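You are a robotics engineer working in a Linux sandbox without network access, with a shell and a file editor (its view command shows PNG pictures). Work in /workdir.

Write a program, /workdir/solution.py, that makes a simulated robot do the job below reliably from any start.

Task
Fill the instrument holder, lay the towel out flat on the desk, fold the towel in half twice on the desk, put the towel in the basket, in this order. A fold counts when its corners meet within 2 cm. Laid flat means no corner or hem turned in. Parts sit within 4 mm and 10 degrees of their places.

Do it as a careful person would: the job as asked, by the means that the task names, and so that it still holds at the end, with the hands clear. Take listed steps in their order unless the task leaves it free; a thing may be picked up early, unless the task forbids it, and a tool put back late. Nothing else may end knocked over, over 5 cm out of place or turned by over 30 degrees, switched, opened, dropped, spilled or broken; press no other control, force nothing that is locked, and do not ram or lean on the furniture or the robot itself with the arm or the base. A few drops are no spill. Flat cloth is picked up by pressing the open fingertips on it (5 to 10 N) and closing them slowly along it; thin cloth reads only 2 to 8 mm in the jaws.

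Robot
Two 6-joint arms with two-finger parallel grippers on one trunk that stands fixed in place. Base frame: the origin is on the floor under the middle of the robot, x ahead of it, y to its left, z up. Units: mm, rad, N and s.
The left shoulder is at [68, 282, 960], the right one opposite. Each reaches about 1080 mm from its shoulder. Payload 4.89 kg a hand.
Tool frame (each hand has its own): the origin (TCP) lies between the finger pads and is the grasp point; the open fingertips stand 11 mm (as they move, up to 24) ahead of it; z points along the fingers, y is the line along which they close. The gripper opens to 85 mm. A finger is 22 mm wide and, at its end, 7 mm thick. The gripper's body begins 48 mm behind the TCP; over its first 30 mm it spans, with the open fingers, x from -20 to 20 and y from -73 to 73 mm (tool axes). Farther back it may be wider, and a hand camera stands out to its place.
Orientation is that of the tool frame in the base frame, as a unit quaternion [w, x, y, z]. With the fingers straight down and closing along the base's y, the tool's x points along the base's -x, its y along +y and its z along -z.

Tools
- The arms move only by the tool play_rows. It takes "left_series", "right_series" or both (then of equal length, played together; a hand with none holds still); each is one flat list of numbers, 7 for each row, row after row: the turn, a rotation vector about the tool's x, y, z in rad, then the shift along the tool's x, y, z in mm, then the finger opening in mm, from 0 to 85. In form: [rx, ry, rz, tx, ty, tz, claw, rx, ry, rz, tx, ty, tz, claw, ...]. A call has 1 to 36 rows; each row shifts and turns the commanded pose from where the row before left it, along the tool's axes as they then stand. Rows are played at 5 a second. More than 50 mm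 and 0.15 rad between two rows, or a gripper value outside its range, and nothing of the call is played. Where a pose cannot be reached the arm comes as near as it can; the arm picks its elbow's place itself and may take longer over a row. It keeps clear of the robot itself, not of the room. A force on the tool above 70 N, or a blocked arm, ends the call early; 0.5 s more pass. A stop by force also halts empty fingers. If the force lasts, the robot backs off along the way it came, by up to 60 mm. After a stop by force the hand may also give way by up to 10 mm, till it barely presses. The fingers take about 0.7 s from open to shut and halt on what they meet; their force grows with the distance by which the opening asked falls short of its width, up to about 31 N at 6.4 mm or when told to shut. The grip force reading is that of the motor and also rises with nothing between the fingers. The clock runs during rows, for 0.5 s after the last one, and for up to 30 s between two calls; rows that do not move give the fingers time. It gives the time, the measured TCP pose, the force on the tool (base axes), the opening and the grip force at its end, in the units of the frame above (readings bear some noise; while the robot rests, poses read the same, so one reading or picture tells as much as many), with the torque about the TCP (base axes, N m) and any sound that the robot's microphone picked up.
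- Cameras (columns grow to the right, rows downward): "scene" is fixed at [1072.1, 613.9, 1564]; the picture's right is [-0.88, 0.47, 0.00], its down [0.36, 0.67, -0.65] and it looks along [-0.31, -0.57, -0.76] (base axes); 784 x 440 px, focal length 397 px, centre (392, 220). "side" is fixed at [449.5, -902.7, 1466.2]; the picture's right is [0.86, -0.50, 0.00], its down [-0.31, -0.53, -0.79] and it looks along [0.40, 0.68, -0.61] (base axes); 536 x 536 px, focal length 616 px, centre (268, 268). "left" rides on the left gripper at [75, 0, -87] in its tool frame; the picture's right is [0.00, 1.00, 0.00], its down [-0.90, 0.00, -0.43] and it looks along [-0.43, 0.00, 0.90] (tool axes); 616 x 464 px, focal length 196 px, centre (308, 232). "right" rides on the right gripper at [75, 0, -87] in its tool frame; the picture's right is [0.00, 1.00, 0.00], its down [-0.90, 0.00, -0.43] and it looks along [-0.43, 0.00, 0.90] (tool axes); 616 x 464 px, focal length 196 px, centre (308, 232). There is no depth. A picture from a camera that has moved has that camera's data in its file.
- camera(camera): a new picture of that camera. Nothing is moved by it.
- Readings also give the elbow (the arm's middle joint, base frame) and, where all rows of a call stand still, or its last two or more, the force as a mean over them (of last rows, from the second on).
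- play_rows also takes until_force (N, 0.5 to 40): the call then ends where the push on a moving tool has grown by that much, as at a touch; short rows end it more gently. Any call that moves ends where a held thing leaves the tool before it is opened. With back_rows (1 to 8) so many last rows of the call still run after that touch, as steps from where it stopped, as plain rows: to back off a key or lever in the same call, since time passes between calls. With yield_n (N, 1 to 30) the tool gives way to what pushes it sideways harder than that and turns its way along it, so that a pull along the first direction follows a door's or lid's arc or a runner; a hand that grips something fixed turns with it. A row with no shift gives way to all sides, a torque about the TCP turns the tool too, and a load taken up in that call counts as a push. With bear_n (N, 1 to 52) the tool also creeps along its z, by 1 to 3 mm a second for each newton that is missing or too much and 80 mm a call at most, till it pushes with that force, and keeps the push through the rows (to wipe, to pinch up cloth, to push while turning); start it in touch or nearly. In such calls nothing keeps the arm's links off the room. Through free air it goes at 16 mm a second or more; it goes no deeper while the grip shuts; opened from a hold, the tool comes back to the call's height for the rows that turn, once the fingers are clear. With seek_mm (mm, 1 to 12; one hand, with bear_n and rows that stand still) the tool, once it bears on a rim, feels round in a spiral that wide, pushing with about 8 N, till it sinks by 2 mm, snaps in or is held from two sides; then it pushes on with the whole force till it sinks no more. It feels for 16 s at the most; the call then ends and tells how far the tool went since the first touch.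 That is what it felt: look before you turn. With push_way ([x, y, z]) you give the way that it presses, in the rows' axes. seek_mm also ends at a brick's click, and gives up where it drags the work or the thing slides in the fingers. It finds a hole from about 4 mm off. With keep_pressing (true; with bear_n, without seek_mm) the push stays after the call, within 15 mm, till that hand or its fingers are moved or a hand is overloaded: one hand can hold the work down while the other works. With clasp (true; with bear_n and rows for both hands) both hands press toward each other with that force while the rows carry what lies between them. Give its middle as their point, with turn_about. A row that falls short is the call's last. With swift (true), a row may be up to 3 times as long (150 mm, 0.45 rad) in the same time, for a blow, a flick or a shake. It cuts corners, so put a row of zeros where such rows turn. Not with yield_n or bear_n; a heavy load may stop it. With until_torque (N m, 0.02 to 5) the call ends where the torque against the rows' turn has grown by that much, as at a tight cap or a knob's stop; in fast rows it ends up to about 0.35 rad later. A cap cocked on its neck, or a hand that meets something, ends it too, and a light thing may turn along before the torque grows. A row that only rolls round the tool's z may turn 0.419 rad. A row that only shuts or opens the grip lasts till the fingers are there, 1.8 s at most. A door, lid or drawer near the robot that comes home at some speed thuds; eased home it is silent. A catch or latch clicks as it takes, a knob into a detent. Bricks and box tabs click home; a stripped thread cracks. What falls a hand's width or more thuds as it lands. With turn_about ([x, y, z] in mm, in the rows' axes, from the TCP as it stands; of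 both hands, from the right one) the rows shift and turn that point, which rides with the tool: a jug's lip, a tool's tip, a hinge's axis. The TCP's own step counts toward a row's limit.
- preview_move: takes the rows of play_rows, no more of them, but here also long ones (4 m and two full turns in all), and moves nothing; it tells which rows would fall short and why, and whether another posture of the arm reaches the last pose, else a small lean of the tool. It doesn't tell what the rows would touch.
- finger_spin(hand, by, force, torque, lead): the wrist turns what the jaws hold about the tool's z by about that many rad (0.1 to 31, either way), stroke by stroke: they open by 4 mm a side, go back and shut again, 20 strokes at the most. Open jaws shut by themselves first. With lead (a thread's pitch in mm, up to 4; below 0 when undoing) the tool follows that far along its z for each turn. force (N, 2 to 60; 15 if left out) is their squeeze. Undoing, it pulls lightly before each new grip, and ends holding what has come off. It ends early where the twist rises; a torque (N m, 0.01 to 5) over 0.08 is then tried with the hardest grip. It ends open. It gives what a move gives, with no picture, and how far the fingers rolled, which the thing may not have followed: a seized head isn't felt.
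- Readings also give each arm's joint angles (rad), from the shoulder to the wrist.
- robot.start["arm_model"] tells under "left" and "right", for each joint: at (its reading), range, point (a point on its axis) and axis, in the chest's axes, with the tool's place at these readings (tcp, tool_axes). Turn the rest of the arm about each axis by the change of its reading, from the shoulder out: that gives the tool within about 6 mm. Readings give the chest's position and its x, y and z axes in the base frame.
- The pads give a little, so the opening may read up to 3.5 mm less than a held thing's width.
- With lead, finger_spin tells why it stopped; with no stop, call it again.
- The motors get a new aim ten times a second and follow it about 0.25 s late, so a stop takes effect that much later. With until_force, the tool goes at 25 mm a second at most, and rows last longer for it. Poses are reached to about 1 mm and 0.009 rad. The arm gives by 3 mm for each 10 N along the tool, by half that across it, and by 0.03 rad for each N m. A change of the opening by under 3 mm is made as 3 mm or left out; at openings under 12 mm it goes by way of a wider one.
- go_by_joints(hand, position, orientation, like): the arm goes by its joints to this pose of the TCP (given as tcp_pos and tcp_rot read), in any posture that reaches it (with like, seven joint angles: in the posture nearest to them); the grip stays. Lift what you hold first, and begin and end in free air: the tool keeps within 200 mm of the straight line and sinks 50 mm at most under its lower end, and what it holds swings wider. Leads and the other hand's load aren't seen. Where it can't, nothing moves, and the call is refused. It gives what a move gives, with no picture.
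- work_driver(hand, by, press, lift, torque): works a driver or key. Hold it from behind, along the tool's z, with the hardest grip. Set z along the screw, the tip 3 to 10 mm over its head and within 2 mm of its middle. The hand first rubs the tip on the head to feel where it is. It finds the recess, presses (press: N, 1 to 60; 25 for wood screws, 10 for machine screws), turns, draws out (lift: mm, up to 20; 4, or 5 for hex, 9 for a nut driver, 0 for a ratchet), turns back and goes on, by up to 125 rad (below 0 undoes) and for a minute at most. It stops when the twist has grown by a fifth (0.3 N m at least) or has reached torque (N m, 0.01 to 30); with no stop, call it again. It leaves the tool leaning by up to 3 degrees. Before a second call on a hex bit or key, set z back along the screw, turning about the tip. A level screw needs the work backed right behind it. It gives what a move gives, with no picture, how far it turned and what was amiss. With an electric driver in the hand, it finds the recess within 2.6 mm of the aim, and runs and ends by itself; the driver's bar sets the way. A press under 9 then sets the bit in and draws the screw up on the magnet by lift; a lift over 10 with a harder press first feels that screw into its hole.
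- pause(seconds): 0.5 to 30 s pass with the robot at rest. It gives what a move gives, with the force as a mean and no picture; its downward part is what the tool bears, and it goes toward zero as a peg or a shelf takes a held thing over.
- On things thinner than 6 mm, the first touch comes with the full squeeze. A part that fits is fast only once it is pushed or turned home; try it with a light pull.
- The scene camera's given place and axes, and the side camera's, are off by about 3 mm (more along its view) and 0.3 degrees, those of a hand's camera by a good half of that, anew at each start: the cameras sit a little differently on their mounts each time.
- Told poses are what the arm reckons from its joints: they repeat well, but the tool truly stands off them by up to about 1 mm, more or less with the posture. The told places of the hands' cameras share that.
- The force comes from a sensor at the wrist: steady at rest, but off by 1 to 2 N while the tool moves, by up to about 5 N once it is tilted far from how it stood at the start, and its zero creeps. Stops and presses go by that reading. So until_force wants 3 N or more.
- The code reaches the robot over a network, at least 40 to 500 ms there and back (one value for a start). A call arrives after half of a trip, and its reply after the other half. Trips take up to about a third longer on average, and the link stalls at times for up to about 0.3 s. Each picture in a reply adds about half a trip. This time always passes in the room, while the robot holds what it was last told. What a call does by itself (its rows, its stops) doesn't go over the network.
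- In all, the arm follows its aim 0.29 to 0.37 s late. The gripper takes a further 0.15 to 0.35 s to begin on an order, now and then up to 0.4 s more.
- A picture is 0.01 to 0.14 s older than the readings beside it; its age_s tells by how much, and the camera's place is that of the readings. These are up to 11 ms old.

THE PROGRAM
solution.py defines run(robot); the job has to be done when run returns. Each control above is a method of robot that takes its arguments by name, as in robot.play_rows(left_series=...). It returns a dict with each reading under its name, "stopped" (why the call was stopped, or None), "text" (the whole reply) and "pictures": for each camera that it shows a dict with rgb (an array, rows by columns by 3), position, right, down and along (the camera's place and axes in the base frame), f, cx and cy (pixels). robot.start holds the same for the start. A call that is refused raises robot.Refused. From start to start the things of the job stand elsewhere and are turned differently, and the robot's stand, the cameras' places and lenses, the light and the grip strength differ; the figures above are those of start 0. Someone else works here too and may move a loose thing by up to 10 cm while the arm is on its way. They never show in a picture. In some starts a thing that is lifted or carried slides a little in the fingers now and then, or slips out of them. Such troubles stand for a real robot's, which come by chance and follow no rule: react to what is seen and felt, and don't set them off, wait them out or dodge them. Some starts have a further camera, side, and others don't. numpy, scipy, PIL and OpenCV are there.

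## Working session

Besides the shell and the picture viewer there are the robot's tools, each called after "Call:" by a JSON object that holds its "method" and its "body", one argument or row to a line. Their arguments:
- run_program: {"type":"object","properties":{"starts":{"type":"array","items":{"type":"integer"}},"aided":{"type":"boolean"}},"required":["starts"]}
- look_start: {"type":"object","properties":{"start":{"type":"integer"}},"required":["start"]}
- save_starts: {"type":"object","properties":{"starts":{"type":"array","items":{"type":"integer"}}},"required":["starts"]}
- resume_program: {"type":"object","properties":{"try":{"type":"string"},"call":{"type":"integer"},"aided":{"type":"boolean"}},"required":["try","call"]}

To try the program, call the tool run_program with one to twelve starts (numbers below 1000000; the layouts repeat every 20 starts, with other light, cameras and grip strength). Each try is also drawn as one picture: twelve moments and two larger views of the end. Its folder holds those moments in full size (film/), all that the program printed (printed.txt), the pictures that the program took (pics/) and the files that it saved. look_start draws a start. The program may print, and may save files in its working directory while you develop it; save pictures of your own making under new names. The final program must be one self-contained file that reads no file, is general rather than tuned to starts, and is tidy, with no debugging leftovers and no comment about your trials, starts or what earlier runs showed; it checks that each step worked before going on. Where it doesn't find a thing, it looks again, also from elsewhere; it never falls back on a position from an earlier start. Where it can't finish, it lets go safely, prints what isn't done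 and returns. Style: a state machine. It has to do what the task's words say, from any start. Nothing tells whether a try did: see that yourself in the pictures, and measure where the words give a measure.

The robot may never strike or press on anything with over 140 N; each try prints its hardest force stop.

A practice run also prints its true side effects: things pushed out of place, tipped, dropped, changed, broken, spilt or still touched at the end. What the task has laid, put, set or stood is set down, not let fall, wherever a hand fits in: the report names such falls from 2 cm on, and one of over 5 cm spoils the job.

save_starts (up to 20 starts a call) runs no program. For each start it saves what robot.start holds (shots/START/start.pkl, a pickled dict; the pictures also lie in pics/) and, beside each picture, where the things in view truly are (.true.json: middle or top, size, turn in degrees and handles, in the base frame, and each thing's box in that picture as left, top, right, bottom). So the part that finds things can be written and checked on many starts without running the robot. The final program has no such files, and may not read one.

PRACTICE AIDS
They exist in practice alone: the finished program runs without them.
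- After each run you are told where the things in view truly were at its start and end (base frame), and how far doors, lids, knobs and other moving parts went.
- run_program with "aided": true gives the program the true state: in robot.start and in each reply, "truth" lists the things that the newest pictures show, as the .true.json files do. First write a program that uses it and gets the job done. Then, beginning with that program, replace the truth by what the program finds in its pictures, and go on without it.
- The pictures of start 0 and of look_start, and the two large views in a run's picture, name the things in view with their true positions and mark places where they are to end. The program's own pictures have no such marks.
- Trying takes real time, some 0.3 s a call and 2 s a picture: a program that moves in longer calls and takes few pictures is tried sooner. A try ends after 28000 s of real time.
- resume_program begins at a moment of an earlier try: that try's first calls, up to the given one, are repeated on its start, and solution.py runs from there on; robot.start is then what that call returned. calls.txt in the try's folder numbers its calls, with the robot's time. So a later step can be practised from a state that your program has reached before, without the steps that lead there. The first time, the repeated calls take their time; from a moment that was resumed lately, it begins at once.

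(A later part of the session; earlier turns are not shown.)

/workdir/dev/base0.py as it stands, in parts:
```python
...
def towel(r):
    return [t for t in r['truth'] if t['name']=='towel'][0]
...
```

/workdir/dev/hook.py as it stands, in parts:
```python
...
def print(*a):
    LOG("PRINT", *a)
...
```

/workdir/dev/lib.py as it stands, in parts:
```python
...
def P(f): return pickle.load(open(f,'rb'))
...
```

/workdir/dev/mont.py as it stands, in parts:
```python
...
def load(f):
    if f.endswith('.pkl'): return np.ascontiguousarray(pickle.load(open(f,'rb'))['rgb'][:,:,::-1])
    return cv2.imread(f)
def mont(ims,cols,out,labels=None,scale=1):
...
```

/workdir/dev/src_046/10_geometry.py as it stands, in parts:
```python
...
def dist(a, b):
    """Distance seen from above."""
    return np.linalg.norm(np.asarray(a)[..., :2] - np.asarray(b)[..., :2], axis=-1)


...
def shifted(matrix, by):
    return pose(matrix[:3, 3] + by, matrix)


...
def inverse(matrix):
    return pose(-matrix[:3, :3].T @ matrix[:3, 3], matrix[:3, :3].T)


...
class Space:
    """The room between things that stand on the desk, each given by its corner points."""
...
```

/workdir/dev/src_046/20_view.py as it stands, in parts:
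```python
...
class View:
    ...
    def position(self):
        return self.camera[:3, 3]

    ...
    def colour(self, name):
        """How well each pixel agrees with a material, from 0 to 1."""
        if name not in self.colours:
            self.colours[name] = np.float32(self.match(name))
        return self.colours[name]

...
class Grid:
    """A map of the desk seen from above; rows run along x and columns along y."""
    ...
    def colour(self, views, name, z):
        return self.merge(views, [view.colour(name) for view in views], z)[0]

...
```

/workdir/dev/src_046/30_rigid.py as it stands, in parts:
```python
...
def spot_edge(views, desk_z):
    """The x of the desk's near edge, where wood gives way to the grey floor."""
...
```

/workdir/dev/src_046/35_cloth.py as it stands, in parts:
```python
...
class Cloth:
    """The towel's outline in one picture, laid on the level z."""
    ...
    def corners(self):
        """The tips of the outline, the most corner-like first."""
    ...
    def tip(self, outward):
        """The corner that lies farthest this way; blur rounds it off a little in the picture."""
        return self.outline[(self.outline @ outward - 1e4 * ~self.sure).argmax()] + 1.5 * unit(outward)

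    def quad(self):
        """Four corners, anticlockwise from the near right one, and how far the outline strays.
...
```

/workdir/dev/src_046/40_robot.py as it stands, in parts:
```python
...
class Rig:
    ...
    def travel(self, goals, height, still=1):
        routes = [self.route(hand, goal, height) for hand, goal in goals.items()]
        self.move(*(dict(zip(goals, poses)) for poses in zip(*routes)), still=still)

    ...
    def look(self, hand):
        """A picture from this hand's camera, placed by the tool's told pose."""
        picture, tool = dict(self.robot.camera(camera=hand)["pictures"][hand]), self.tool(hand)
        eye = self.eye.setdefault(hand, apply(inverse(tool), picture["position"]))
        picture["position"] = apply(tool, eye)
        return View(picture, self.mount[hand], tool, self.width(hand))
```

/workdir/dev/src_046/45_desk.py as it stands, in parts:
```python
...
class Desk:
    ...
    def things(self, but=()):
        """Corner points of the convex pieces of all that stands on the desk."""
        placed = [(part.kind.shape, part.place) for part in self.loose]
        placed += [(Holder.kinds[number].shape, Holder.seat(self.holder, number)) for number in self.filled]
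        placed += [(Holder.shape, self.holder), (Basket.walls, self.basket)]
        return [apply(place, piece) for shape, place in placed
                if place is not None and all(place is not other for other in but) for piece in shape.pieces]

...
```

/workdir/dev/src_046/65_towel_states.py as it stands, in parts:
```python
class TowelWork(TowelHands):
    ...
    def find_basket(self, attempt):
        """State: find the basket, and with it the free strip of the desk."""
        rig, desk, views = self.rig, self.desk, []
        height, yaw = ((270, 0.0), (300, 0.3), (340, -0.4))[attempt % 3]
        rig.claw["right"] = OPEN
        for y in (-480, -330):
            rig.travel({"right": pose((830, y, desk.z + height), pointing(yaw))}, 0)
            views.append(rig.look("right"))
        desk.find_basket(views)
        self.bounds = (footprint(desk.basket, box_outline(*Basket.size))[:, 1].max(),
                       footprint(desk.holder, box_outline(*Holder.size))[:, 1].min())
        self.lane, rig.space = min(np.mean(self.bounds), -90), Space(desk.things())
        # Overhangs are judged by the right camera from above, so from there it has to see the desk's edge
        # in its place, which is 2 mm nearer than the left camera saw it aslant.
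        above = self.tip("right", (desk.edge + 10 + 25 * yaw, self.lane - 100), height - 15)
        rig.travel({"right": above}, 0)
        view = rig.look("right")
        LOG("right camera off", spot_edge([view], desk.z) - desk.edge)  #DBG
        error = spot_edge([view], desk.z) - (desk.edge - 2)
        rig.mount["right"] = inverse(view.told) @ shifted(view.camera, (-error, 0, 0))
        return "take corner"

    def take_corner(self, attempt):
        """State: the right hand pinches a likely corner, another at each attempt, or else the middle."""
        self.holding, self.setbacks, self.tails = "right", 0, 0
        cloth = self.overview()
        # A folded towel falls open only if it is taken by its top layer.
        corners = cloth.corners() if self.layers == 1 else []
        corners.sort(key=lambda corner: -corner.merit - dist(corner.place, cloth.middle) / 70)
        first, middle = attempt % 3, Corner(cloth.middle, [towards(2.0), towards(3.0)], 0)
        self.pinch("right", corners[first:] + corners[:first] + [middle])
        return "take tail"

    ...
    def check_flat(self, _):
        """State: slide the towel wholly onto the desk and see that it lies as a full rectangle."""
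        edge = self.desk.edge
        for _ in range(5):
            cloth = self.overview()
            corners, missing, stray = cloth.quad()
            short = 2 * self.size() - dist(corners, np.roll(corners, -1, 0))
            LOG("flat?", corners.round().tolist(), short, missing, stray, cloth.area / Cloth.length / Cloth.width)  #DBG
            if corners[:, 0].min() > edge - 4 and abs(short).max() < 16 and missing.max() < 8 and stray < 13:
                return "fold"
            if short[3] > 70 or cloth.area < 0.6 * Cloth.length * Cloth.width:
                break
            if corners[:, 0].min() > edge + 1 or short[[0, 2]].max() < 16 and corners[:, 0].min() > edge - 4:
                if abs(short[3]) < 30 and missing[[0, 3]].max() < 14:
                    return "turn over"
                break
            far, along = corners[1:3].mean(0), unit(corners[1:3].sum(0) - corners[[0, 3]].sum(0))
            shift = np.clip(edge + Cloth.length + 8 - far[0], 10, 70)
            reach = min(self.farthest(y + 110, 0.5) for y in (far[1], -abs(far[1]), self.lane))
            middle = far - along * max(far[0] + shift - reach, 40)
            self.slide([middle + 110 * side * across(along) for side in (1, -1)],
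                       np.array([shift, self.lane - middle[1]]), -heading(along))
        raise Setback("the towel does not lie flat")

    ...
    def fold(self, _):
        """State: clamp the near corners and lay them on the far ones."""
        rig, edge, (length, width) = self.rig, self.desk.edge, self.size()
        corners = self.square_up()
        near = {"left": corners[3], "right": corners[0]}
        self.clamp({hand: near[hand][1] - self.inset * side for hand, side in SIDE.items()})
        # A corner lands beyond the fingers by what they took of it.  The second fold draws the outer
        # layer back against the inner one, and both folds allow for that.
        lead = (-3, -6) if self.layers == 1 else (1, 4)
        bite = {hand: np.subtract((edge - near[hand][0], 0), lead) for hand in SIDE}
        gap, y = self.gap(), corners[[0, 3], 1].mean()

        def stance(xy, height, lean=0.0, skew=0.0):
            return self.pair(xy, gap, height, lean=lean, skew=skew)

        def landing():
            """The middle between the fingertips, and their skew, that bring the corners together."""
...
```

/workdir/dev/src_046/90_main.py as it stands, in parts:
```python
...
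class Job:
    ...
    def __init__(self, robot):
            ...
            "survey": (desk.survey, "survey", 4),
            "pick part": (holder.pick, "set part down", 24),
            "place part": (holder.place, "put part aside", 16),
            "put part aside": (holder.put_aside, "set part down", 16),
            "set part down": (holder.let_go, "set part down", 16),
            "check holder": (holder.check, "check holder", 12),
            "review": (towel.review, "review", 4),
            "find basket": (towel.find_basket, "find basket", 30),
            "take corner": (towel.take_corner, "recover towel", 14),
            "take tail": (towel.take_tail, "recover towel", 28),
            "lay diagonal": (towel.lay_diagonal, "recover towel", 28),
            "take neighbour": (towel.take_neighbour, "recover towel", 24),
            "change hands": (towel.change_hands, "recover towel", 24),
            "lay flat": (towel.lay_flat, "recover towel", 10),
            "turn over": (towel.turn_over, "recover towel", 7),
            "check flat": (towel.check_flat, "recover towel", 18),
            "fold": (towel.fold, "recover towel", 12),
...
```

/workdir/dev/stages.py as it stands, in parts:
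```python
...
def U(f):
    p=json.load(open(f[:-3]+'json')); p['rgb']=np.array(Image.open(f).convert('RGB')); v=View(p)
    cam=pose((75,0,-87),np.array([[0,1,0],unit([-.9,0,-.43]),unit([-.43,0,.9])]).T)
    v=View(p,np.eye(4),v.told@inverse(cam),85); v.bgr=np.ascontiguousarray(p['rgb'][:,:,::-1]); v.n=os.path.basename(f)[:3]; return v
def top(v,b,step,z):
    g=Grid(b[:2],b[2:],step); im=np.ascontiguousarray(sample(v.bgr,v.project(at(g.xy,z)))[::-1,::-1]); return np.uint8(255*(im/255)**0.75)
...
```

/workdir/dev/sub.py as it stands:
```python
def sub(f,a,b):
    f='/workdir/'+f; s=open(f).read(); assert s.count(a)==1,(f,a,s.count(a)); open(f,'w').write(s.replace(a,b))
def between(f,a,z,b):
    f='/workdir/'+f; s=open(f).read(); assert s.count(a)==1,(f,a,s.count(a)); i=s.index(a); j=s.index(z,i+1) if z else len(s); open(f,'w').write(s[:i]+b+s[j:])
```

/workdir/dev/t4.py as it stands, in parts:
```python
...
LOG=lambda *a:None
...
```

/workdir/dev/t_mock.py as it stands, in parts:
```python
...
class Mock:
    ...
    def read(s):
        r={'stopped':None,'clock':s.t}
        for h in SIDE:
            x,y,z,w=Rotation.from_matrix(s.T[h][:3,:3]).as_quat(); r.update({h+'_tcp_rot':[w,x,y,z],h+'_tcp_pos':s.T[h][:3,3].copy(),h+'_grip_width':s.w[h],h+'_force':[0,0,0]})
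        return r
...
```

View /workdir/v/a.png

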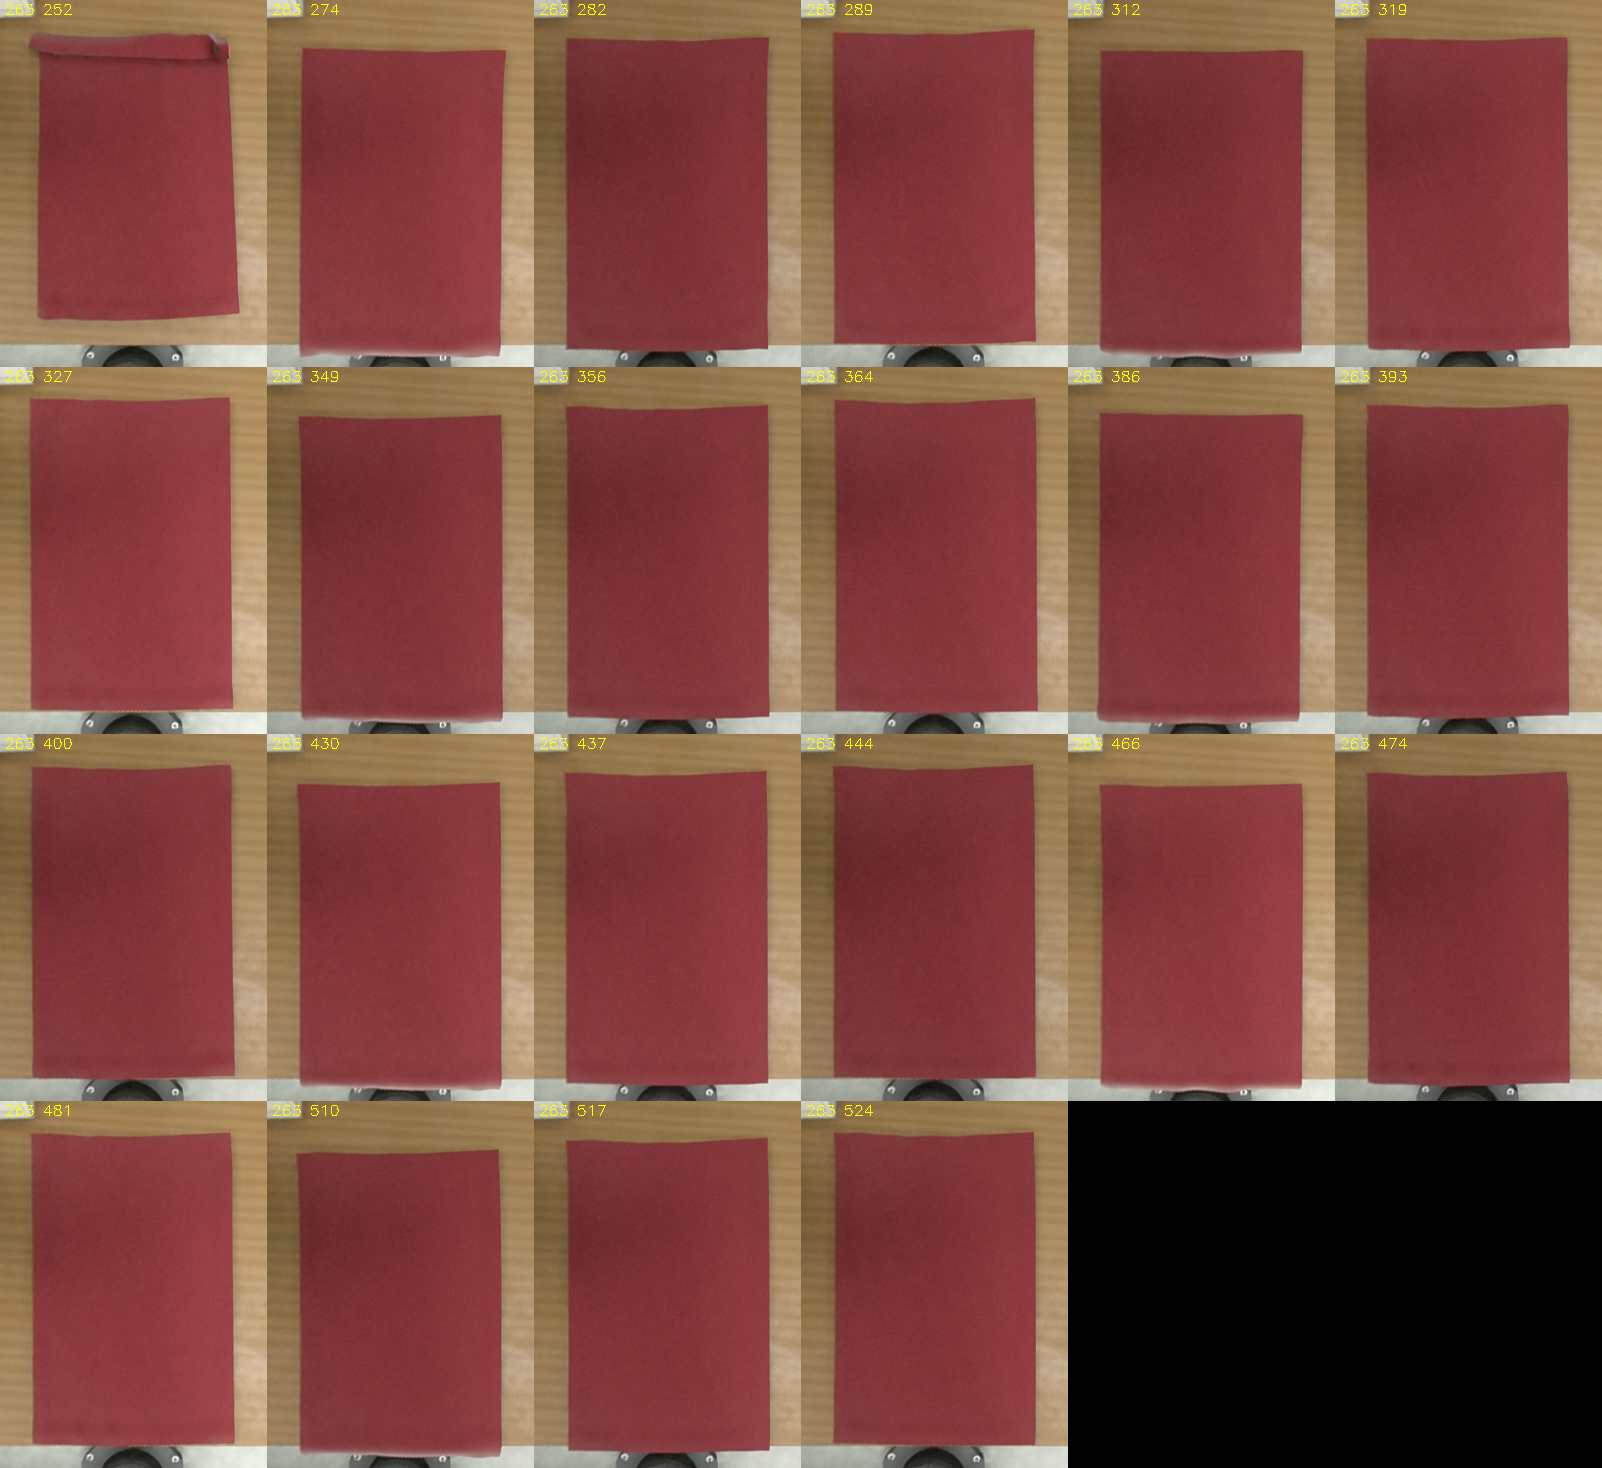

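```bash
cd /workdir/dev; cat > fl2.py <<'E'
__name__='x'; exec(open('/workdir/dev/stages.py').read())
num=lambda f:int(os.path.basename(f).split('_')[0])
out=[]
for d in sys.argv[1:]:
  for f in sorted((f for f in glob.glob(d+'/pics/*right.png') if num(f)),key=num):
    p=json.load(open(f[:-3]+'json'))['position']
    if not(p[0]>700 and p[2]>1080): continue
    v=U(f)
    try: c=Cloth(v,744)
    except Setback: continue
    if c.area<.8*450*298: continue
    q,m,s=c.quad(); short=np.array(2*(450,298))-dist(q,np.roll(q,-1,0))
    out.append((d[-3:]+' %d'%num(f),q,short,m,s,c.area/450/298,top(v,(560,p[1]+45-200,1110,p[1]+45+200),1.5,744)))
pickle.dump(out,open('/tmp/fl.pkl','wb'))
for n,q,short,m,s,a,im in sorted(out,key=lambda o:o[2][[0,2]].max()):
    if q[:,0].min()>586 and short.max()<30 and m.max()<12: print(n,'x %.0f'%q[:,0].min(),short.round().astype(int),m.round().astype(int),'st %.0f'%s,'%.3f'%a)
E
python3 fl2.py ../runs/026_start* ../runs/033_start* ../runs/044_start* ../runs/046_start*
```

```text
263 524 x 595 [-18   0 -16  -4] [2 1 3 2] st 7 1.041
263 327 x 597 [-17  -1 -16  -3] [1 3 3 3] st 6 1.038
263 481 x 596 [-16  -1 -16  -4] [2 3 4 2] st 6 1.038
263 444 x 595 [-18  -1 -16  -4] [2 1 3 1] st 7 1.041
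263 400 x 595 [-17  -1 -15  -4] [2 4 3 2] st 7 1.038
263 364 x 595 [-17  -3 -15  -4] [1 1 4 1] st 8 1.043
263 393 x 588 [-15  -3 -15  -3] [1 4 3 2] st 10 1.041
263 289 x 596 [-18  -3 -15  -3] [1 2 2 1] st 6 1.040
263 474 x 588 [-15  -2 -15  -3] [1 3 3 3] st 10 1.040
263 356 x 587 [-15  -3 -14  -4] [2 2 3 2] st 9 1.043
263 319 x 588 [-15  -3 -14  -3] [1 3 2 3] st 10 1.044
263 437 x 587 [-17  -3 -14  -5] [2 2 3 3] st 9 1.044
263 517 x 587 [-17  -2 -13  -4] [1 1 3 2] st 9 1.042
263 282 x 588 [-16  -4 -13  -3] [1 2 3 2] st 10 1.043
200 250 x 594 [-12   0 -14  -1] [1 2 4 2] st 7 1.026
217 232 x 593 [-12   2 -13  -1] [1 1 3 0] st 8 1.027
215 260 x 598 [-12   1 -12  -2] [1 3 5 5] st 7 1.012
219 244 x 594 [-11  -1 -11  -3] [0 2 7 1] st 6 1.023
218 227 x 594 [-12   1 -11  -3] [1 2 3 2] st 10 1.026
208 390 x 590 [-11   1 -10   0] [1 2 5 2] st 12 1.026
200 398 x 594 [-14   1 -10  -1] [1 4 2 1] st 8 1.028
265 363 x 597 [-10   6  -9  -2] [0 1 7 5] st 15 0.993
246 278 x 592 [ -9  -1 -10   0] [0 3 1 1] st 9 1.022
244 229 x 586 [ -9  -2 -11   0] [0 2 5 2] st 11 1.029
240 284 x 589 [-11  -1  -9   0] [1 2 3 1] st 8 1.023
215 253 x 589 [-11  -1  -9  -2] [2 3 6 5] st 9 1.016
206 238 x 592 [ -9   1 -12   2] [1 1 4 2] st 9 1.016
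265 408 x 597 [ -9   2 -13  -1] [1 3 4 1] st 8 1.018
240 291 x 597 [-11  -2  -9   0] [1 1 2 1] st 6 1.023
218 219 x 586 [-12  -1  -9  -3] [1 2 3 2] st 12 1.028
213 224 x 592 [-8  0 -9  0] [1 3 4 4] st 8 1.014
260 311 x 590 [-11   1  -8   1] [1 2 4 0] st 10 1.019
265 400 x 588 [ -8   1 -11  -1] [1 3 4 1] st 7 1.020
264 336 x 592 [-8  0 -8  1] [1 3 1 2] st 10 1.018
265 356 x 587 [-10  10  -8  -2] [1 1 8 2] st 16 0.989
222 185 x 588 [-8 12 -8 -2] [1 3 2 1] st 11 0.986
202 193 x 595 [-11  13  -8  -2] [1 3 4 1] st 12 0.996
241 259 x 595 [ -8   7 -10   0] [1 0 2 2] st 13 0.984
261 245 x 598 [-10  16  -7   1] [3 1 1 2] st 16 0.966
216 281 x 588 [-10  -2  -7   0] [1 2 4 1] st 9 1.017
211 283 x 605 [-7  9 -7 12] [1 2 2 3] st 9 0.977
216 289 x 596 [-10  -1  -6  -1] [1 2 3 1] st 8 1.014
262 216 x 591 [-8 -1 -6 -2] [0 2 5 2] st 8 1.016
207 464 x 591 [-6  3 -7  1] [1 2 4 2] st 9 1.010
250 214 x 593 [-6  3 -6  2] [0 2 5 0] st 9 1.002
243 230 x 588 [-8  0 -6  2] [1 2 5 1] st 9 1.013
207 255 x 591 [-6  9 -6 -1] [3 1 6 2] st 12 0.989
212 241 x 594 [-7  4 -6  3] [1 2 4 2] st 9 1.003
204 234 x 601 [-5 11 -6  1] [0 3 2 3] st 9 0.978
266 280 x 597 [-6  1 -5  4] [0 2 2 1] st 9 1.002
268 234 x 590 [-9  1 -4  2] [1 2 6 0] st 11 1.010
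242 284 x 595 [-4  3 -6  3] [1 2 2 1] st 9 1.004
236 358 x 593 [-5 14 -4  3] [1 2 3 1] st 12 0.978
248 203 x 599 [-8 14 -4  1] [1 2 3 1] st 12 0.980
203 249 x 604 [ -3  10 -11   0] [1 2 1 3] st 9 0.982
205 250 x 597 [-5  2 -3  1] [1 2 5 1] st 11 1.002
242 253 x 601 [-5 11 -3 19] [2 1 4 1] st 20 0.982
271 259 x 600 [ -3  10 -10   0] [1 2 2 2] st 9 0.976
270 272 x 596 [-3  4 -4  4] [1 3 2 1] st 10 0.994
267 302 x 593 [-6  8 -2  2] [1 1 6 0] st 10 0.981
243 199 x 604 [-2 17 -6  0] [0 4 2 2] st 12 0.964
269 299 x 596 [-11  -2  -2  -1] [1 4 3 1] st 11 1.018
270 242 x 610 [-5 13 -2  6] [2 2 2 6] st 14 0.951
214 441 x 599 [-4  3 -1  5] [1 2 4 1] st 9 0.994
248 195 x 586 [-9 13 -1  1] [1 3 3 2] st 14 0.980
261 282 x 594 [-7  0  0  3] [1 3 1 1] st 12 1.006
256 330 x 601 [-1  8  0  7] [1 2 2 1] st 4 0.981
227 263 x 600 [-2  7  1  5] [1 3 3 2] st 8 0.982
247 257 x 599 [-3  9  1  5] [1 1 2 2] st 7 0.976
210 264 x 604 [-10   9   3   1] [2 1 1 6] st 11 0.963
225 1128 x 593 [ 4  3 -1 24] [1 2 4 0] st 13 0.979
245 506 x 592 [-4  9  4  2] [0 1 1 2] st 8 0.972
225 580 x 600 [ 6  9 -2 22] [1 1 6 1] st 14 0.951
201 269 x 599 [-5  0  6  4] [0 1 6 1] st 11 0.988
225 1279 x 598 [ 8 13 -3 25] [1 1 6 1] st 16 0.957
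225 509 x 594 [ 9  5 -3 22] [1 2 4 1] st 12 0.978
225 247 x 593 [12  2 -3 23] [1 2 5 1] st 17 0.980
209 255 x 592 [-8 -2 14  2] [1 2 4 1] st 11 1.003
214 433 x 587 [16  2 19  5] [1 2 3 3] st 7 0.948
269 262 x 596 [-11  -4  20   2] [0 2 2 0] st 11 1.006
240 277 x 586 [22 -3 18  2] [1 2 3 4] st 4 0.952
268 196 x 619 [25  6 24  1] [1 6 2 2] st 16 0.910
269 269 x 602 [-13  -3  25   1] [1 2 2 1] st 10 0.995
260 274 x 595 [24 11 26  7] [1 1 1 1] st 13 0.916
212 234 x 592 [26  3 27  5] [2 2 4 1] st 5 0.929
209 225 x 605 [22 13 29  2] [1 3 1 2] st 10 0.908
244 190 x 616 [30 10 21 -2] [1 8 1 2] st 14 0.925
247 219 x 600 [29  4 30  4] [3 4 1 3] st 8 0.899
```

```bash
cd /workdir/dev; python3 - <<'E'
__name__='x'; exec(open('/workdir/dev/stages.py').read())
ims=[];lab=[]
for n in ['209 255','201 269','245 506','210 264','269 262','269 269','269 299','261 282','248 203','236 358','202 193','222 185','267 302','271 259','268 234','211 283']:
    s,k=n.split(); f=glob.glob('/workdir/runs/0[234][3-6]_start%s/pics/%s_*right.png'%(s,k))[0]; v=U(f); q=Cloth(v,744).quad()[0]; c=q[1:3].mean(0)
    ims.append(top(v,(c[0]-110,c[1]-175,c[0]+30,c[1]+175),.7,744)[:200,:500]); lab.append(n)
mont(ims,3,'/workdir/v/a.png',lab)
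E
```

```text
(no output)
```

View /workdir/v/a.png

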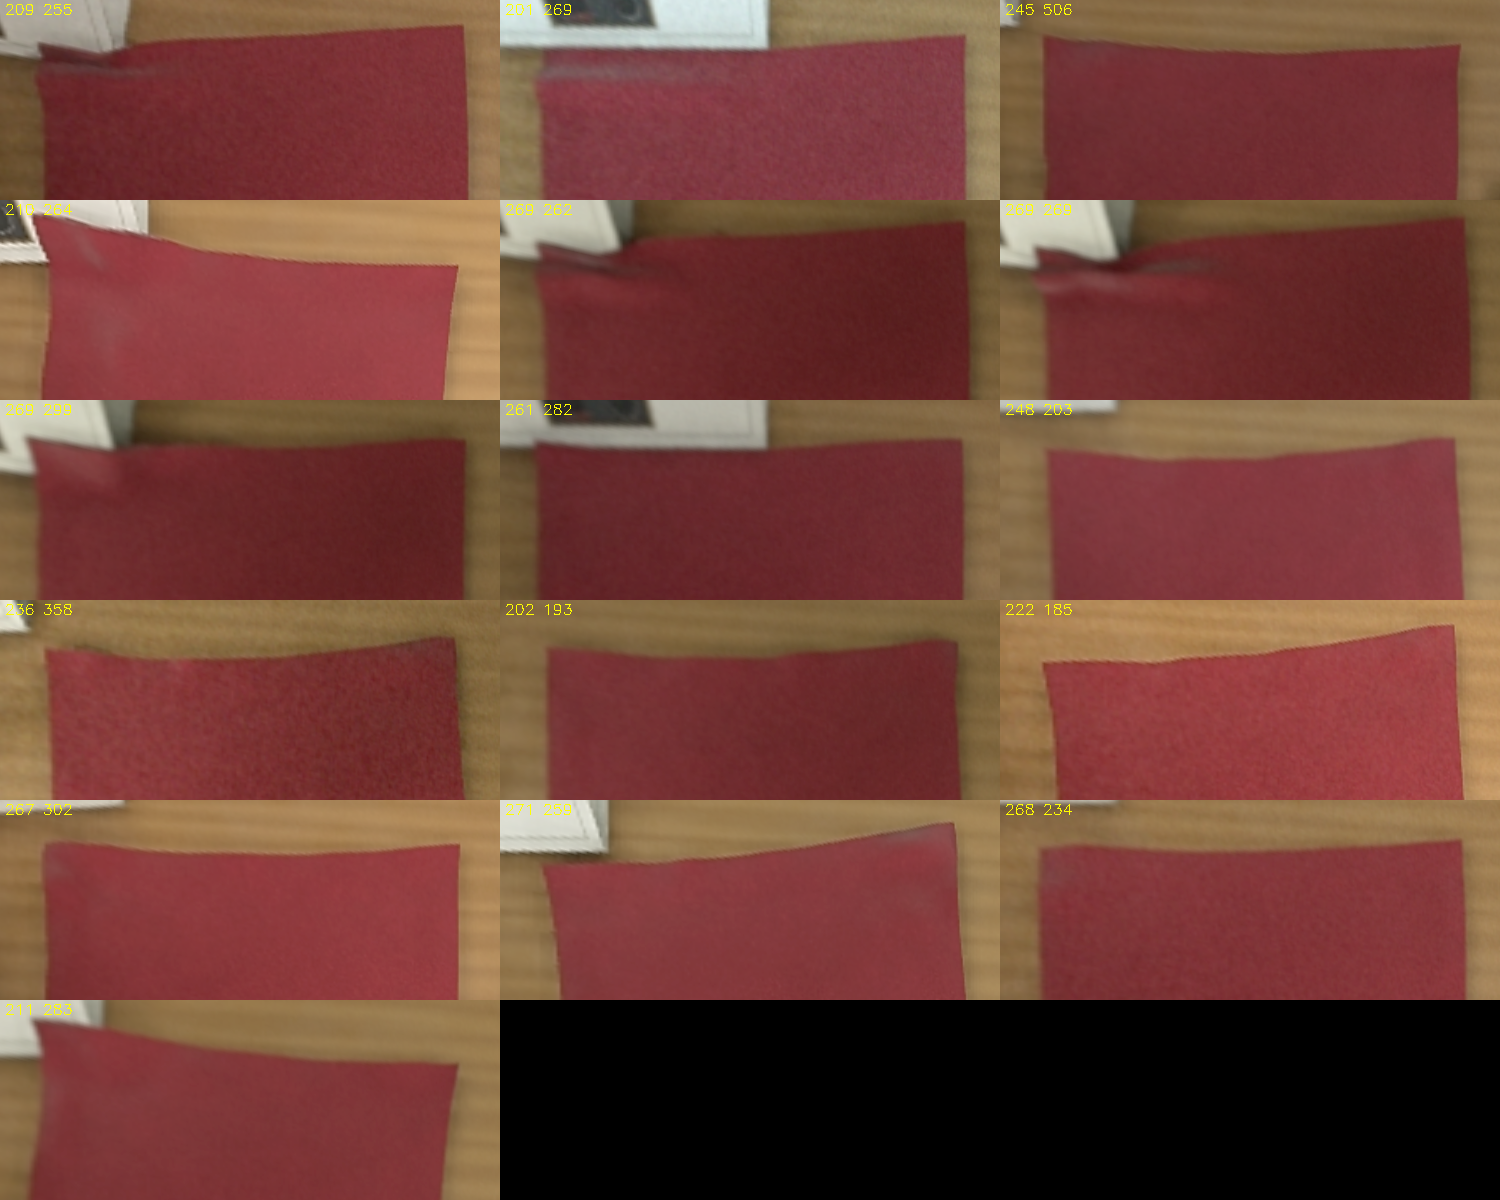

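```bash
cd /workdir/dev; cat > lf.py <<'E'
__name__='x'; exec(open('/workdir/dev/stages.py').read())
num=lambda f:int(os.path.basename(f).split('_')[0])
L={}
for n,q,short,m,s,a,im in P('/tmp/fl.pkl'):
    if q[:,0].min()>586 and short.max()<16: L[int(n[:3])%20]=n
ims=[];lab=[]
for k,n in sorted(L.items()):
    s,i=n.split(); f=glob.glob('/workdir/runs/0[234][3-6]_start%s/pics/%s_*right.png'%(s,i))[0]; v=U(f)
    im=top(v,(570,-450,1170,250),2.2,742); g=Grid((570,-450),(1170,250),2.2); w=g.colour([v],'white',742)[::-1,::-1]
    cs=cv2.findContours(np.uint8(w>.5),cv2.RETR_LIST,cv2.CHAIN_APPROX_NONE)[0]; cv2.drawContours(im,cs,-1,(255,0,0),1)
    ims.append(im); lab.append(n)
    t=[x for f in glob.glob('/workdir/shots/%d/pics/*.true.json'%k) for t in [json.load(open(f))] for x in (t if isinstance(t,list) else t['things']) if x['name']=='leaflet']
    print(k,t[:1])
mont(ims,5,'/workdir/v/a.png',lab)
E
python3 lf.py
```

```text
0 []
1 []
2 []
3 []
4 []
5 []
6 []
7 []
8 []
9 []
10 []
11 []
12 []
13 []
14 []
15 []
16 []
17 []
18 []
19 []
```

View /workdir/v/a.png

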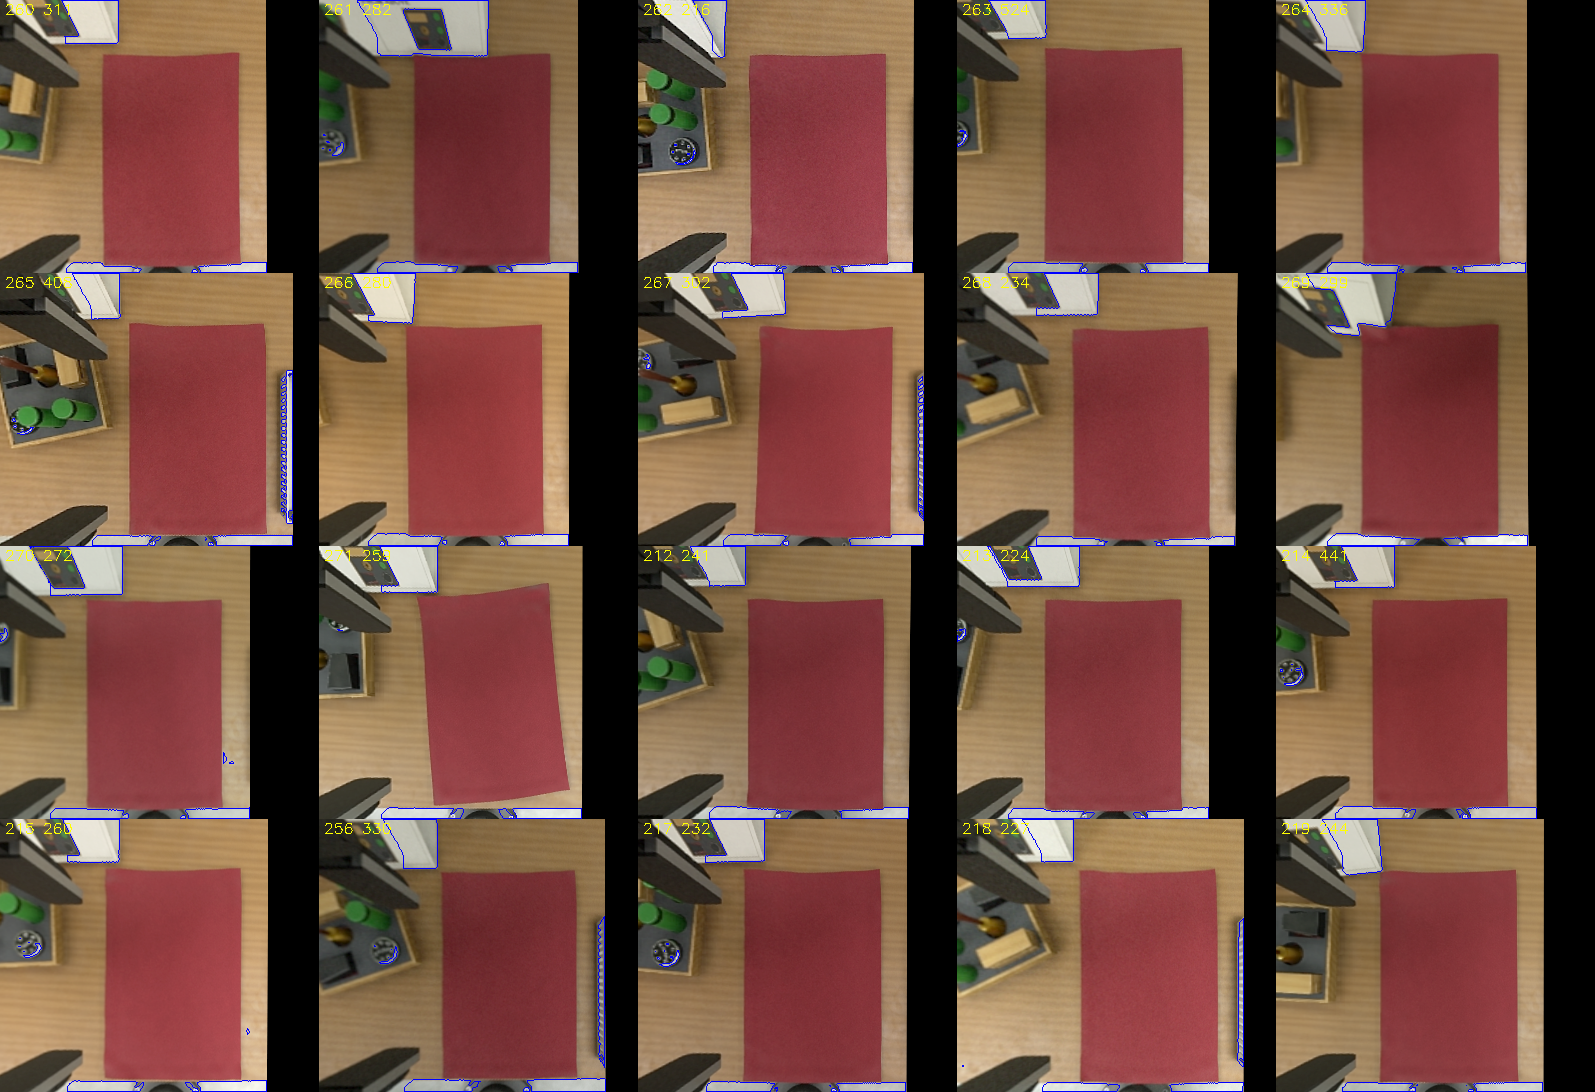

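```bash
cd /workdir/dev; cat > t6.py <<'E'
__name__='x'; exec(open('/workdir/dev/stages.py').read())
num=lambda f:int(os.path.basename(f).split('_')[0])
L={}
for n,q,short,m,s,a,im in P('/tmp/fl.pkl'):
    if q[:,0].min()>585 and short.max()<16: L[n[:3]]=short
R=[]
for d in sys.argv[1:]:
    fr=sorted((f for f in glob.glob(d+'/pics/*right.png') if num(f)),key=num)
    if d[-3:] not in L: continue
    vs=[U(f) for f in fr[:3]]; e1=spot_edge(vs[2:],740); o=[]
    for f in fr[3:][::-1]:
        p=json.load(open(f[:-3]+'json'))['position']
        if p[0]<610 and p[2]>1080 and len(o)<3:
            try:o.append(spot_edge([U(f)],740))
            except Setback: pass
    g=Grid((592+400,-300),(592+453,100),3); w=g.colour(vs[:2],'white',740); card=g.xy[w>.6,1].min(initial=np.inf)
    print(d[-3:],vs[2].position.round(),'diff %.1f'%(e1-np.mean(o)),L[d[-3:]].round(),'card',card,'%.2f'%w.max())
    if vs[2].position[0]>700 and L[d[-3:]][3]<10: R.append((e1-o[0],L[d[-3:]][3],L[d[-3:]][0]))
R=np.array(R); print(R.mean(0),R.std(0))
for k in (1,2): c=np.polyfit(R[:,0],R[:,k],1); print(c,(R[:,k]-np.polyval(c,R[:,0])).std())
E
python3 t6.py ../runs/026_start* ../runs/033_start* ../runs/044_start* ../runs/046_start*
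```

```text
Traceback (most recent call last):
  File "/workdir/dev/t6.py", line 16, in <module>
    g=Grid((592+400,-300),(592+453,100),3); w=g.colour(vs[:2],'white',740); card=g.xy[w>.6,1].min(initial=np.inf)
                                                                                 ~~~~~~~~~~~~~~~~^^^^^^^^^^^^^^^^
OverflowError: cannot convert float infinity to integer
```

```bash
cd /workdir/dev; sed -i 's/initial=np.inf/initial=999/' t6.py; python3 t6.py ../runs/026_start* ../runs/033_start* ../runs/044_start* ../runs/046_start*
```

```text
200 [ 743. -303. 1091.] diff 0.3 [-14.   1. -10.  -1.] card 999 0.00
201 [ 745. -286. 1091.] diff 2.4 [-5. -0.  6.  4.] card 999 0.02
202 [ 742. -322. 1092.] diff 1.2 [-11.  13.  -8.  -2.] card 999 0.00
203 [ 742. -268. 1091.] diff 0.6 [ -3.  10. -11.   0.] card 999 0.00
204 [ 743. -266. 1090.] diff 1.1 [-5. 11. -6.  1.] card 999 0.00
205 [ 744. -357. 1091.] diff 2.4 [-5.  2. -3.  1.] card 999 0.00
206 [ 743. -266. 1091.] diff 2.1 [ -9.   1. -12.   2.] card 999 0.00
207 [ 742. -343. 1091.] diff 2.0 [-6.  3. -7.  1.] card 999 0.00
208 [ 744. -330. 1092.] diff 1.3 [-11.   1. -10.  -0.] card 999 0.00
209 [ 743. -266. 1090.] diff 1.0 [-8. -2. 14.  2.] card 3 1.00
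210 [ 742. -264. 1091.] diff 1.3 [-10.   9.   3.   1.] card 999 0.00
216 [ 742. -346. 1092.] diff 0.8 [-10.  -1.  -6.  -1.] card 999 0.00
211 [ 742. -296. 1090.] diff 1.9 [-7.  9. -7. 12.] card 999 0.00
212 [ 742. -316. 1091.] diff 2.2 [-7.  4. -6.  3.] card 999 0.00
213 [ 743. -269. 1092.] diff 2.1 [-8.  0. -9.  0.] card 999 0.00
214 [ 744. -286. 1092.] diff 2.8 [-4.  3. -1.  5.] card 999 0.00
215 [ 743. -304. 1092.] diff 0.9 [-12.   1. -12.  -2.] card 999 0.00
217 [ 743. -308. 1092.] diff -0.3 [-12.   2. -13.  -1.] card 999 0.00
218 [ 742. -346. 1091.] diff -0.5 [-12.   1. -11.  -3.] card 999 0.00
219 [ 742. -303. 1090.] diff 0.7 [-11.  -1. -11.  -3.] card 999 0.00
222 [ 743. -319. 1092.] diff -0.1 [-8. 12. -8. -2.] card 999 0.00
227 [ 741. -343. 1091.] diff 3.8 [-2.  7.  1.  5.] card 999 0.00
236 [ 742. -344. 1091.] diff 2.5 [-5. 14. -4.  3.] card 999 0.00
240 [ 743. -304. 1091.] diff 0.9 [-11.  -2.  -9.  -0.] card 999 0.00
241 [ 744. -285. 1091.] diff 1.2 [ -8.   7. -10.   0.] card 999 0.00
242 [ 742. -320. 1092.] diff 3.0 [-4.  3. -6.  3.] card 999 0.00
243 [ 742. -270. 1091.] diff 1.2 [-8.  0. -6.  2.] card 999 0.00
244 [ 742. -266. 1091.] diff 0.9 [ -9.  -2. -11.  -0.] card 999 0.00
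245 [ 742. -356. 1090.] diff 2.7 [-4.  9.  4.  2.] card 999 0.00
246 [ 743. -266. 1092.] diff 1.2 [ -9.  -1. -10.   0.] card 999 0.00
247 [ 741. -342. 1091.] diff 4.1 [-3.  9.  1.  5.] card 999 0.00
248 [ 742. -330. 1091.] diff 1.1 [-8. 14. -4.  1.] card 999 0.00
250 [ 742. -265. 1091.] diff 2.2 [-6.  3. -6.  2.] card 999 0.00
256 [ 743. -346. 1092.] diff 4.0 [-1.  8. -0.  7.] card 999 0.00
260 [ 602. -303. 1106.] diff 0.4 [-11.   1.  -8.   1.] card 999 0.00
261 [ 601. -285. 1106.] diff 0.0 [-7. -0. -0.  3.] card 999 0.00
262 [ 605. -319. 1107.] diff 0.3 [-8. -1. -6. -2.] card 999 0.00
263 [ 602. -268. 1106.] diff 0.9 [-18.  -0. -16.  -4.] card 999 0.00
264 [ 601. -266. 1105.] diff 0.8 [-8. -0. -8.  1.] card 999 0.00
265 [ 603. -357. 1106.] diff 0.5 [ -9.   2. -13.  -1.] card 999 0.00
266 [ 603. -266. 1106.] diff 0.7 [-6.  1. -5.  4.] card 999 0.00
267 [ 603. -342. 1107.] diff 0.5 [-6.  8. -2.  2.] card 999 0.00
268 [ 602. -328. 1105.] diff 0.7 [-9.  1. -4.  2.] card 999 0.00
269 [ 603. -266. 1105.] diff 0.2 [-11.  -2.  -2.  -1.] card 12 1.00
270 [ 602. -266. 1106.] diff 0.8 [-3.  4. -4.  4.] card 999 0.00
271 [ 602. -295. 1106.] diff 0.4 [ -3.  10. -10.   0.] card 999 0.00
[ 1.53  1.03 -7.65] [1.19 2.34 3.28]
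[ 1.73 -1.61] 1.1190970049278817
[  2.25 -11.08] 1.9061103339754653
```

```bash
cd /workdir/dev; cat > ed.py <<'E'
from sub import *
T='src/65_towel_states.py'
between(T,"        self.lane, rig.space = min(np.mean","    def take_corner",'''        # Where the strip allows it, the far end of the flat towel keeps off the white card.
        far = Grid((desk.edge + 400, self.bounds[0] + 65), (desk.edge + Cloth.length + 5, self.bounds[1]), 3)
        card = far.xy[far.colour(views, "white", desk.z) > 0.6, 1].min(initial=np.inf)
        self.lane = min(np.mean(self.bounds), -90, max(card - 170, self.bounds[0] + 185))
        rig.space = Space(desk.things())
        return "adjust camera"

    def adjust_camera(self, attempt):
        """State: the right camera judges overhangs and sizes; correct its place by the desk's edge."""
        rig, desk, errors = self.rig, self.desk, {}
        for ahead, shows in ((10, -1), (170, 0)):  # from straight above, the edge shows a little nearer
            above = self.tip("right", (desk.edge + ahead, self.lane - 100), 245 + 30 * (attempt % 3))
            rig.travel({"right": above}, 0)
            view = rig.look("right")
            errors[ahead] = spot_edge([view], desk.z) - desk.edge - shows
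        slope, shift = np.polyfit(*zip(*errors.items()), 1)
        rise = np.clip(slope * (view.position[2] - desk.z), -6, 6)
        LOG("right camera off", errors, shift, rise, "lane", self.lane)  #DBG
        rig.mount["right"] = inverse(view.told) @ shifted(view.camera, (-shift, 0, rise))
        return "take corner"

''')
between(T,"            if corners[:, 0].min() > edge - 4 and abs(short)","                if abs(short[3]) < 30",'''            nearest = corners[:, 0].min() - edge
            full_length = nearest > -4 and short[[0, 2]].max() < 12
            if full_length and short.max() < 16 and missing.max() < 8 and stray < 13:
                return "fold"
            if short[3] > 70 or cloth.area < 0.6 * Cloth.length * Cloth.width:
                break
            if full_length or nearest > 1:  # nothing hangs over the edge
''')
sub(T,"else (1, 4)","else (2, 4)")
sub('src/90_main.py','''            "take corner":''','''            "adjust camera": (towel.adjust_camera, "take corner", 30),
            "take corner":''')
E
python3 ed.py; cat t_mock.py; python3 stages.py ../runs/046_start26[0-24-9] ../runs/046_start27*
```

```text
exec(open('/workdir/dev/lib.py').read())
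S=pickle.load(open('/workdir/shots/0/start.pkl','rb'))
GAPS=lambda:None; START=0; PEEK=lambda *a:0
class Mock:
    class Refused(Exception): pass
    def __init__(s):
        s.start=S; s.T={}; s.w=dict.fromkeys(SIDE,85.); s.t=0; s.poly=None; s.lean={h:0 for h in SIDE}; s.arms={h:Arm(S,h) for h in SIDE}; s.roll={h:0 for h in SIDE}; s.near=1e9
        for h in SIDE:
            w,x,y,z=S[h+'_tcp_rot']; s.T[h]=pose(S[h+'_tcp_pos'],Rotation.from_quat([x,y,z,w]).as_matrix())
    def read(s):
        r={'stopped':None,'clock':s.t}
        for h in SIDE:
            x,y,z,w=Rotation.from_matrix(s.T[h][:3,:3]).as_quat(); r.update({h+'_tcp_rot':[w,x,y,z],h+'_tcp_pos':s.T[h][:3,3].copy(),h+'_grip_width':s.w[h],h+'_force':[0,0,0]})
        return r
    def pause(s,seconds): return s.read()
    def play_rows(s,**k):
        R={h:np.reshape(k[h+'_series'],(-1,7)) for h in SIDE if h+'_series' in k}
        for i in range(len(next(iter(R.values())))):
            s.t+=.2
            for h in R:
                r=R[h][i]; assert np.linalg.norm(r[:3])<.15 and np.linalg.norm(r[3:6])<50,r
                s.T[h]=s.T[h]@pose(r[3:6],turn(r[:3])); s.w[h]=max(r[6],2.5*w.layers)+.1; assert 0<=r[6]<=85
                s.lean[h]=max(s.lean[h],np.arccos(min(1,-s.T[h][2,2]))); s.roll[h]=max(s.roll[h],abs(s.arms[h].posture(s.T[h])[1]))
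            a,b=(apply(s.T[h],hand_points(s.w[h])[::3]) for h in SIDE); s.near=min(s.near,np.linalg.norm(a[:,None]-b,axis=2).min())
        s.t+=.8; return s.read()
    def camera(s,camera):
        T=s.T[camera]; p=dict(position=apply(T,[75,0,-87]),right=T[:3,:3]@[0,1,0],down=T[:3,:3]@unit([-.9,0,-.43]),along=T[:3,:3]@unit([-.43,0,.9]),f=196,cx=308,cy=232,rgb=np.zeros((464,616,3),np.uint8)+np.uint8([150,115,70]))
        poly=s.poly.pop(0) if len(s.poly)>1 else s.poly[0]
        cv2.fillPoly(p['rgb'],[View(p).project(at(along_outline(np.array(poly,float),10)[0],744)).clip(-5000,5000).astype(np.int32)],(140,45,55)); return {'pictures':{camera:p}}
def rect(x0,x1,y0,y1,a=0):
    P=np.array([[x0,y0],[x1,y0],[x1,y1],[x0,y1]],float); return (P-P.mean(0))@turn(UP*a)[:2,:2].T+P.mean(0)
for yh,yb in ((1,-365),(200,-315)):
    m=Mock(); J=Job(m); w=J.towel; d=J.desk; d.edge=594.; d.holder=upright((880,yh+101),740,0); d.basket=upright((790,yb-105),740,0); d.find_basket=lambda v:None; spot_edge=lambda *a:594.
    FLAPS=lambda *a:None; LOG=lambda *a:None
    def go(state,*polys):
        m.poly=list(polys) or [rect(700,900,-250,-100)]; t=m.t; m.lean={h:0 for h in SIDE}; m.roll=dict(m.lean); m.near=1e9
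        try: n=J.states[state][0](0) if state in J.states else J.give_up('x')
        except Setback as e: n='SETBACK %s'%e
        print(state,'->',n,'%.0f s'%(m.t-t),'lean',np.array([*m.lean.values()]),'roll',np.array([*m.roll.values()]),'near %.0f'%m.near)
    go('find basket'); L=w.lane; go('take corner',rect(700,900,-250,-100,.3)); go('take tail',[(700,90),(630,0),(640,-200),(760,-200),(770,0)])
    for t in (0,):
        CLOSE=lambda *a:0; w.yaw['right']=np.pi/2; go('lay diagonal'); yl=w.fingers('left')[1]
        go('take neighbour',[(760,yl),(660,yl-230),(990,yl-470)])
        go("lay flat")
    go('check flat',rect(570,990,L-149,L+149,.05),rect(598,1048,L-149,L+149))
    go('turn over',rect(598,1048,L-149,L+149),rect(579,1024,L-149,L+149))
    go('fold',rect(598,1048,L-149,L+149),rect(579,1024,L-149,L+149),rect(650,880,L-149,L+149))
    go('check fold',rect(655,880,L-149,L+149))
    go('fold',rect(655,880,L-149,L+149),rect(610,908,L-112,L+112,.1),rect(577,872,L-112,L+112),rect(700,850,L-112,L+112))
    go('put in basket',rect(700,850,L-112,L+112),rect(640,865,L-75,L+75,.1),rect(574,799,L-75,L+75))
    go('check basket',rect(680,905,yb-180,yb-30)); w.rig.claw.update(left=0,right=0); go('give up'); go('recover towel'); go('set towel down')
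    m.t=0; d.filled={0,1,2,3,4,5}; J.holder.is_home(1); print('home',m.t)
260 299x470 230x304 149x237 153x235 missing [1. 2. 4. 0.] stray 10 min x 590
261 300x466 230x303 148x235 151x232 missing [1. 3. 1. 1.] stray 12 min x 594
262 299x464 229x307 153x234 155x235 missing [0. 2. 5. 2.] stray 8 min x 591
264 301x469 230x302 153x237 154x233 missing [1. 3. 1. 2.] stray 10 min x 592
265 301x463 230x306 150x238 154x236 missing [1. 3. 4. 1.] stray 8 min x 597
266 297x464 228x301 147x235 149x232 missing [0. 2. 2. 1.] stray 9 min x 597
267 296x463 228x302 152x231 152x232 missing [1. 1. 6. 0.] stray 10 min x 593
268 298x467 229x302 148x234 151x231 missing [1. 2. 6. 0.] stray 11 min x 590
269 303x469 231x304 150x239 151x237 missing [1. 4. 3. 1.] stray 11 min x 596
270 296x462 227x301 145x235 151x232 missing [1. 3. 2. 1.] stray 10 min x 596
271 298x462 231x303 150x236 152x234 missing [1. 2. 2. 2.] stray 9 min x 600
```

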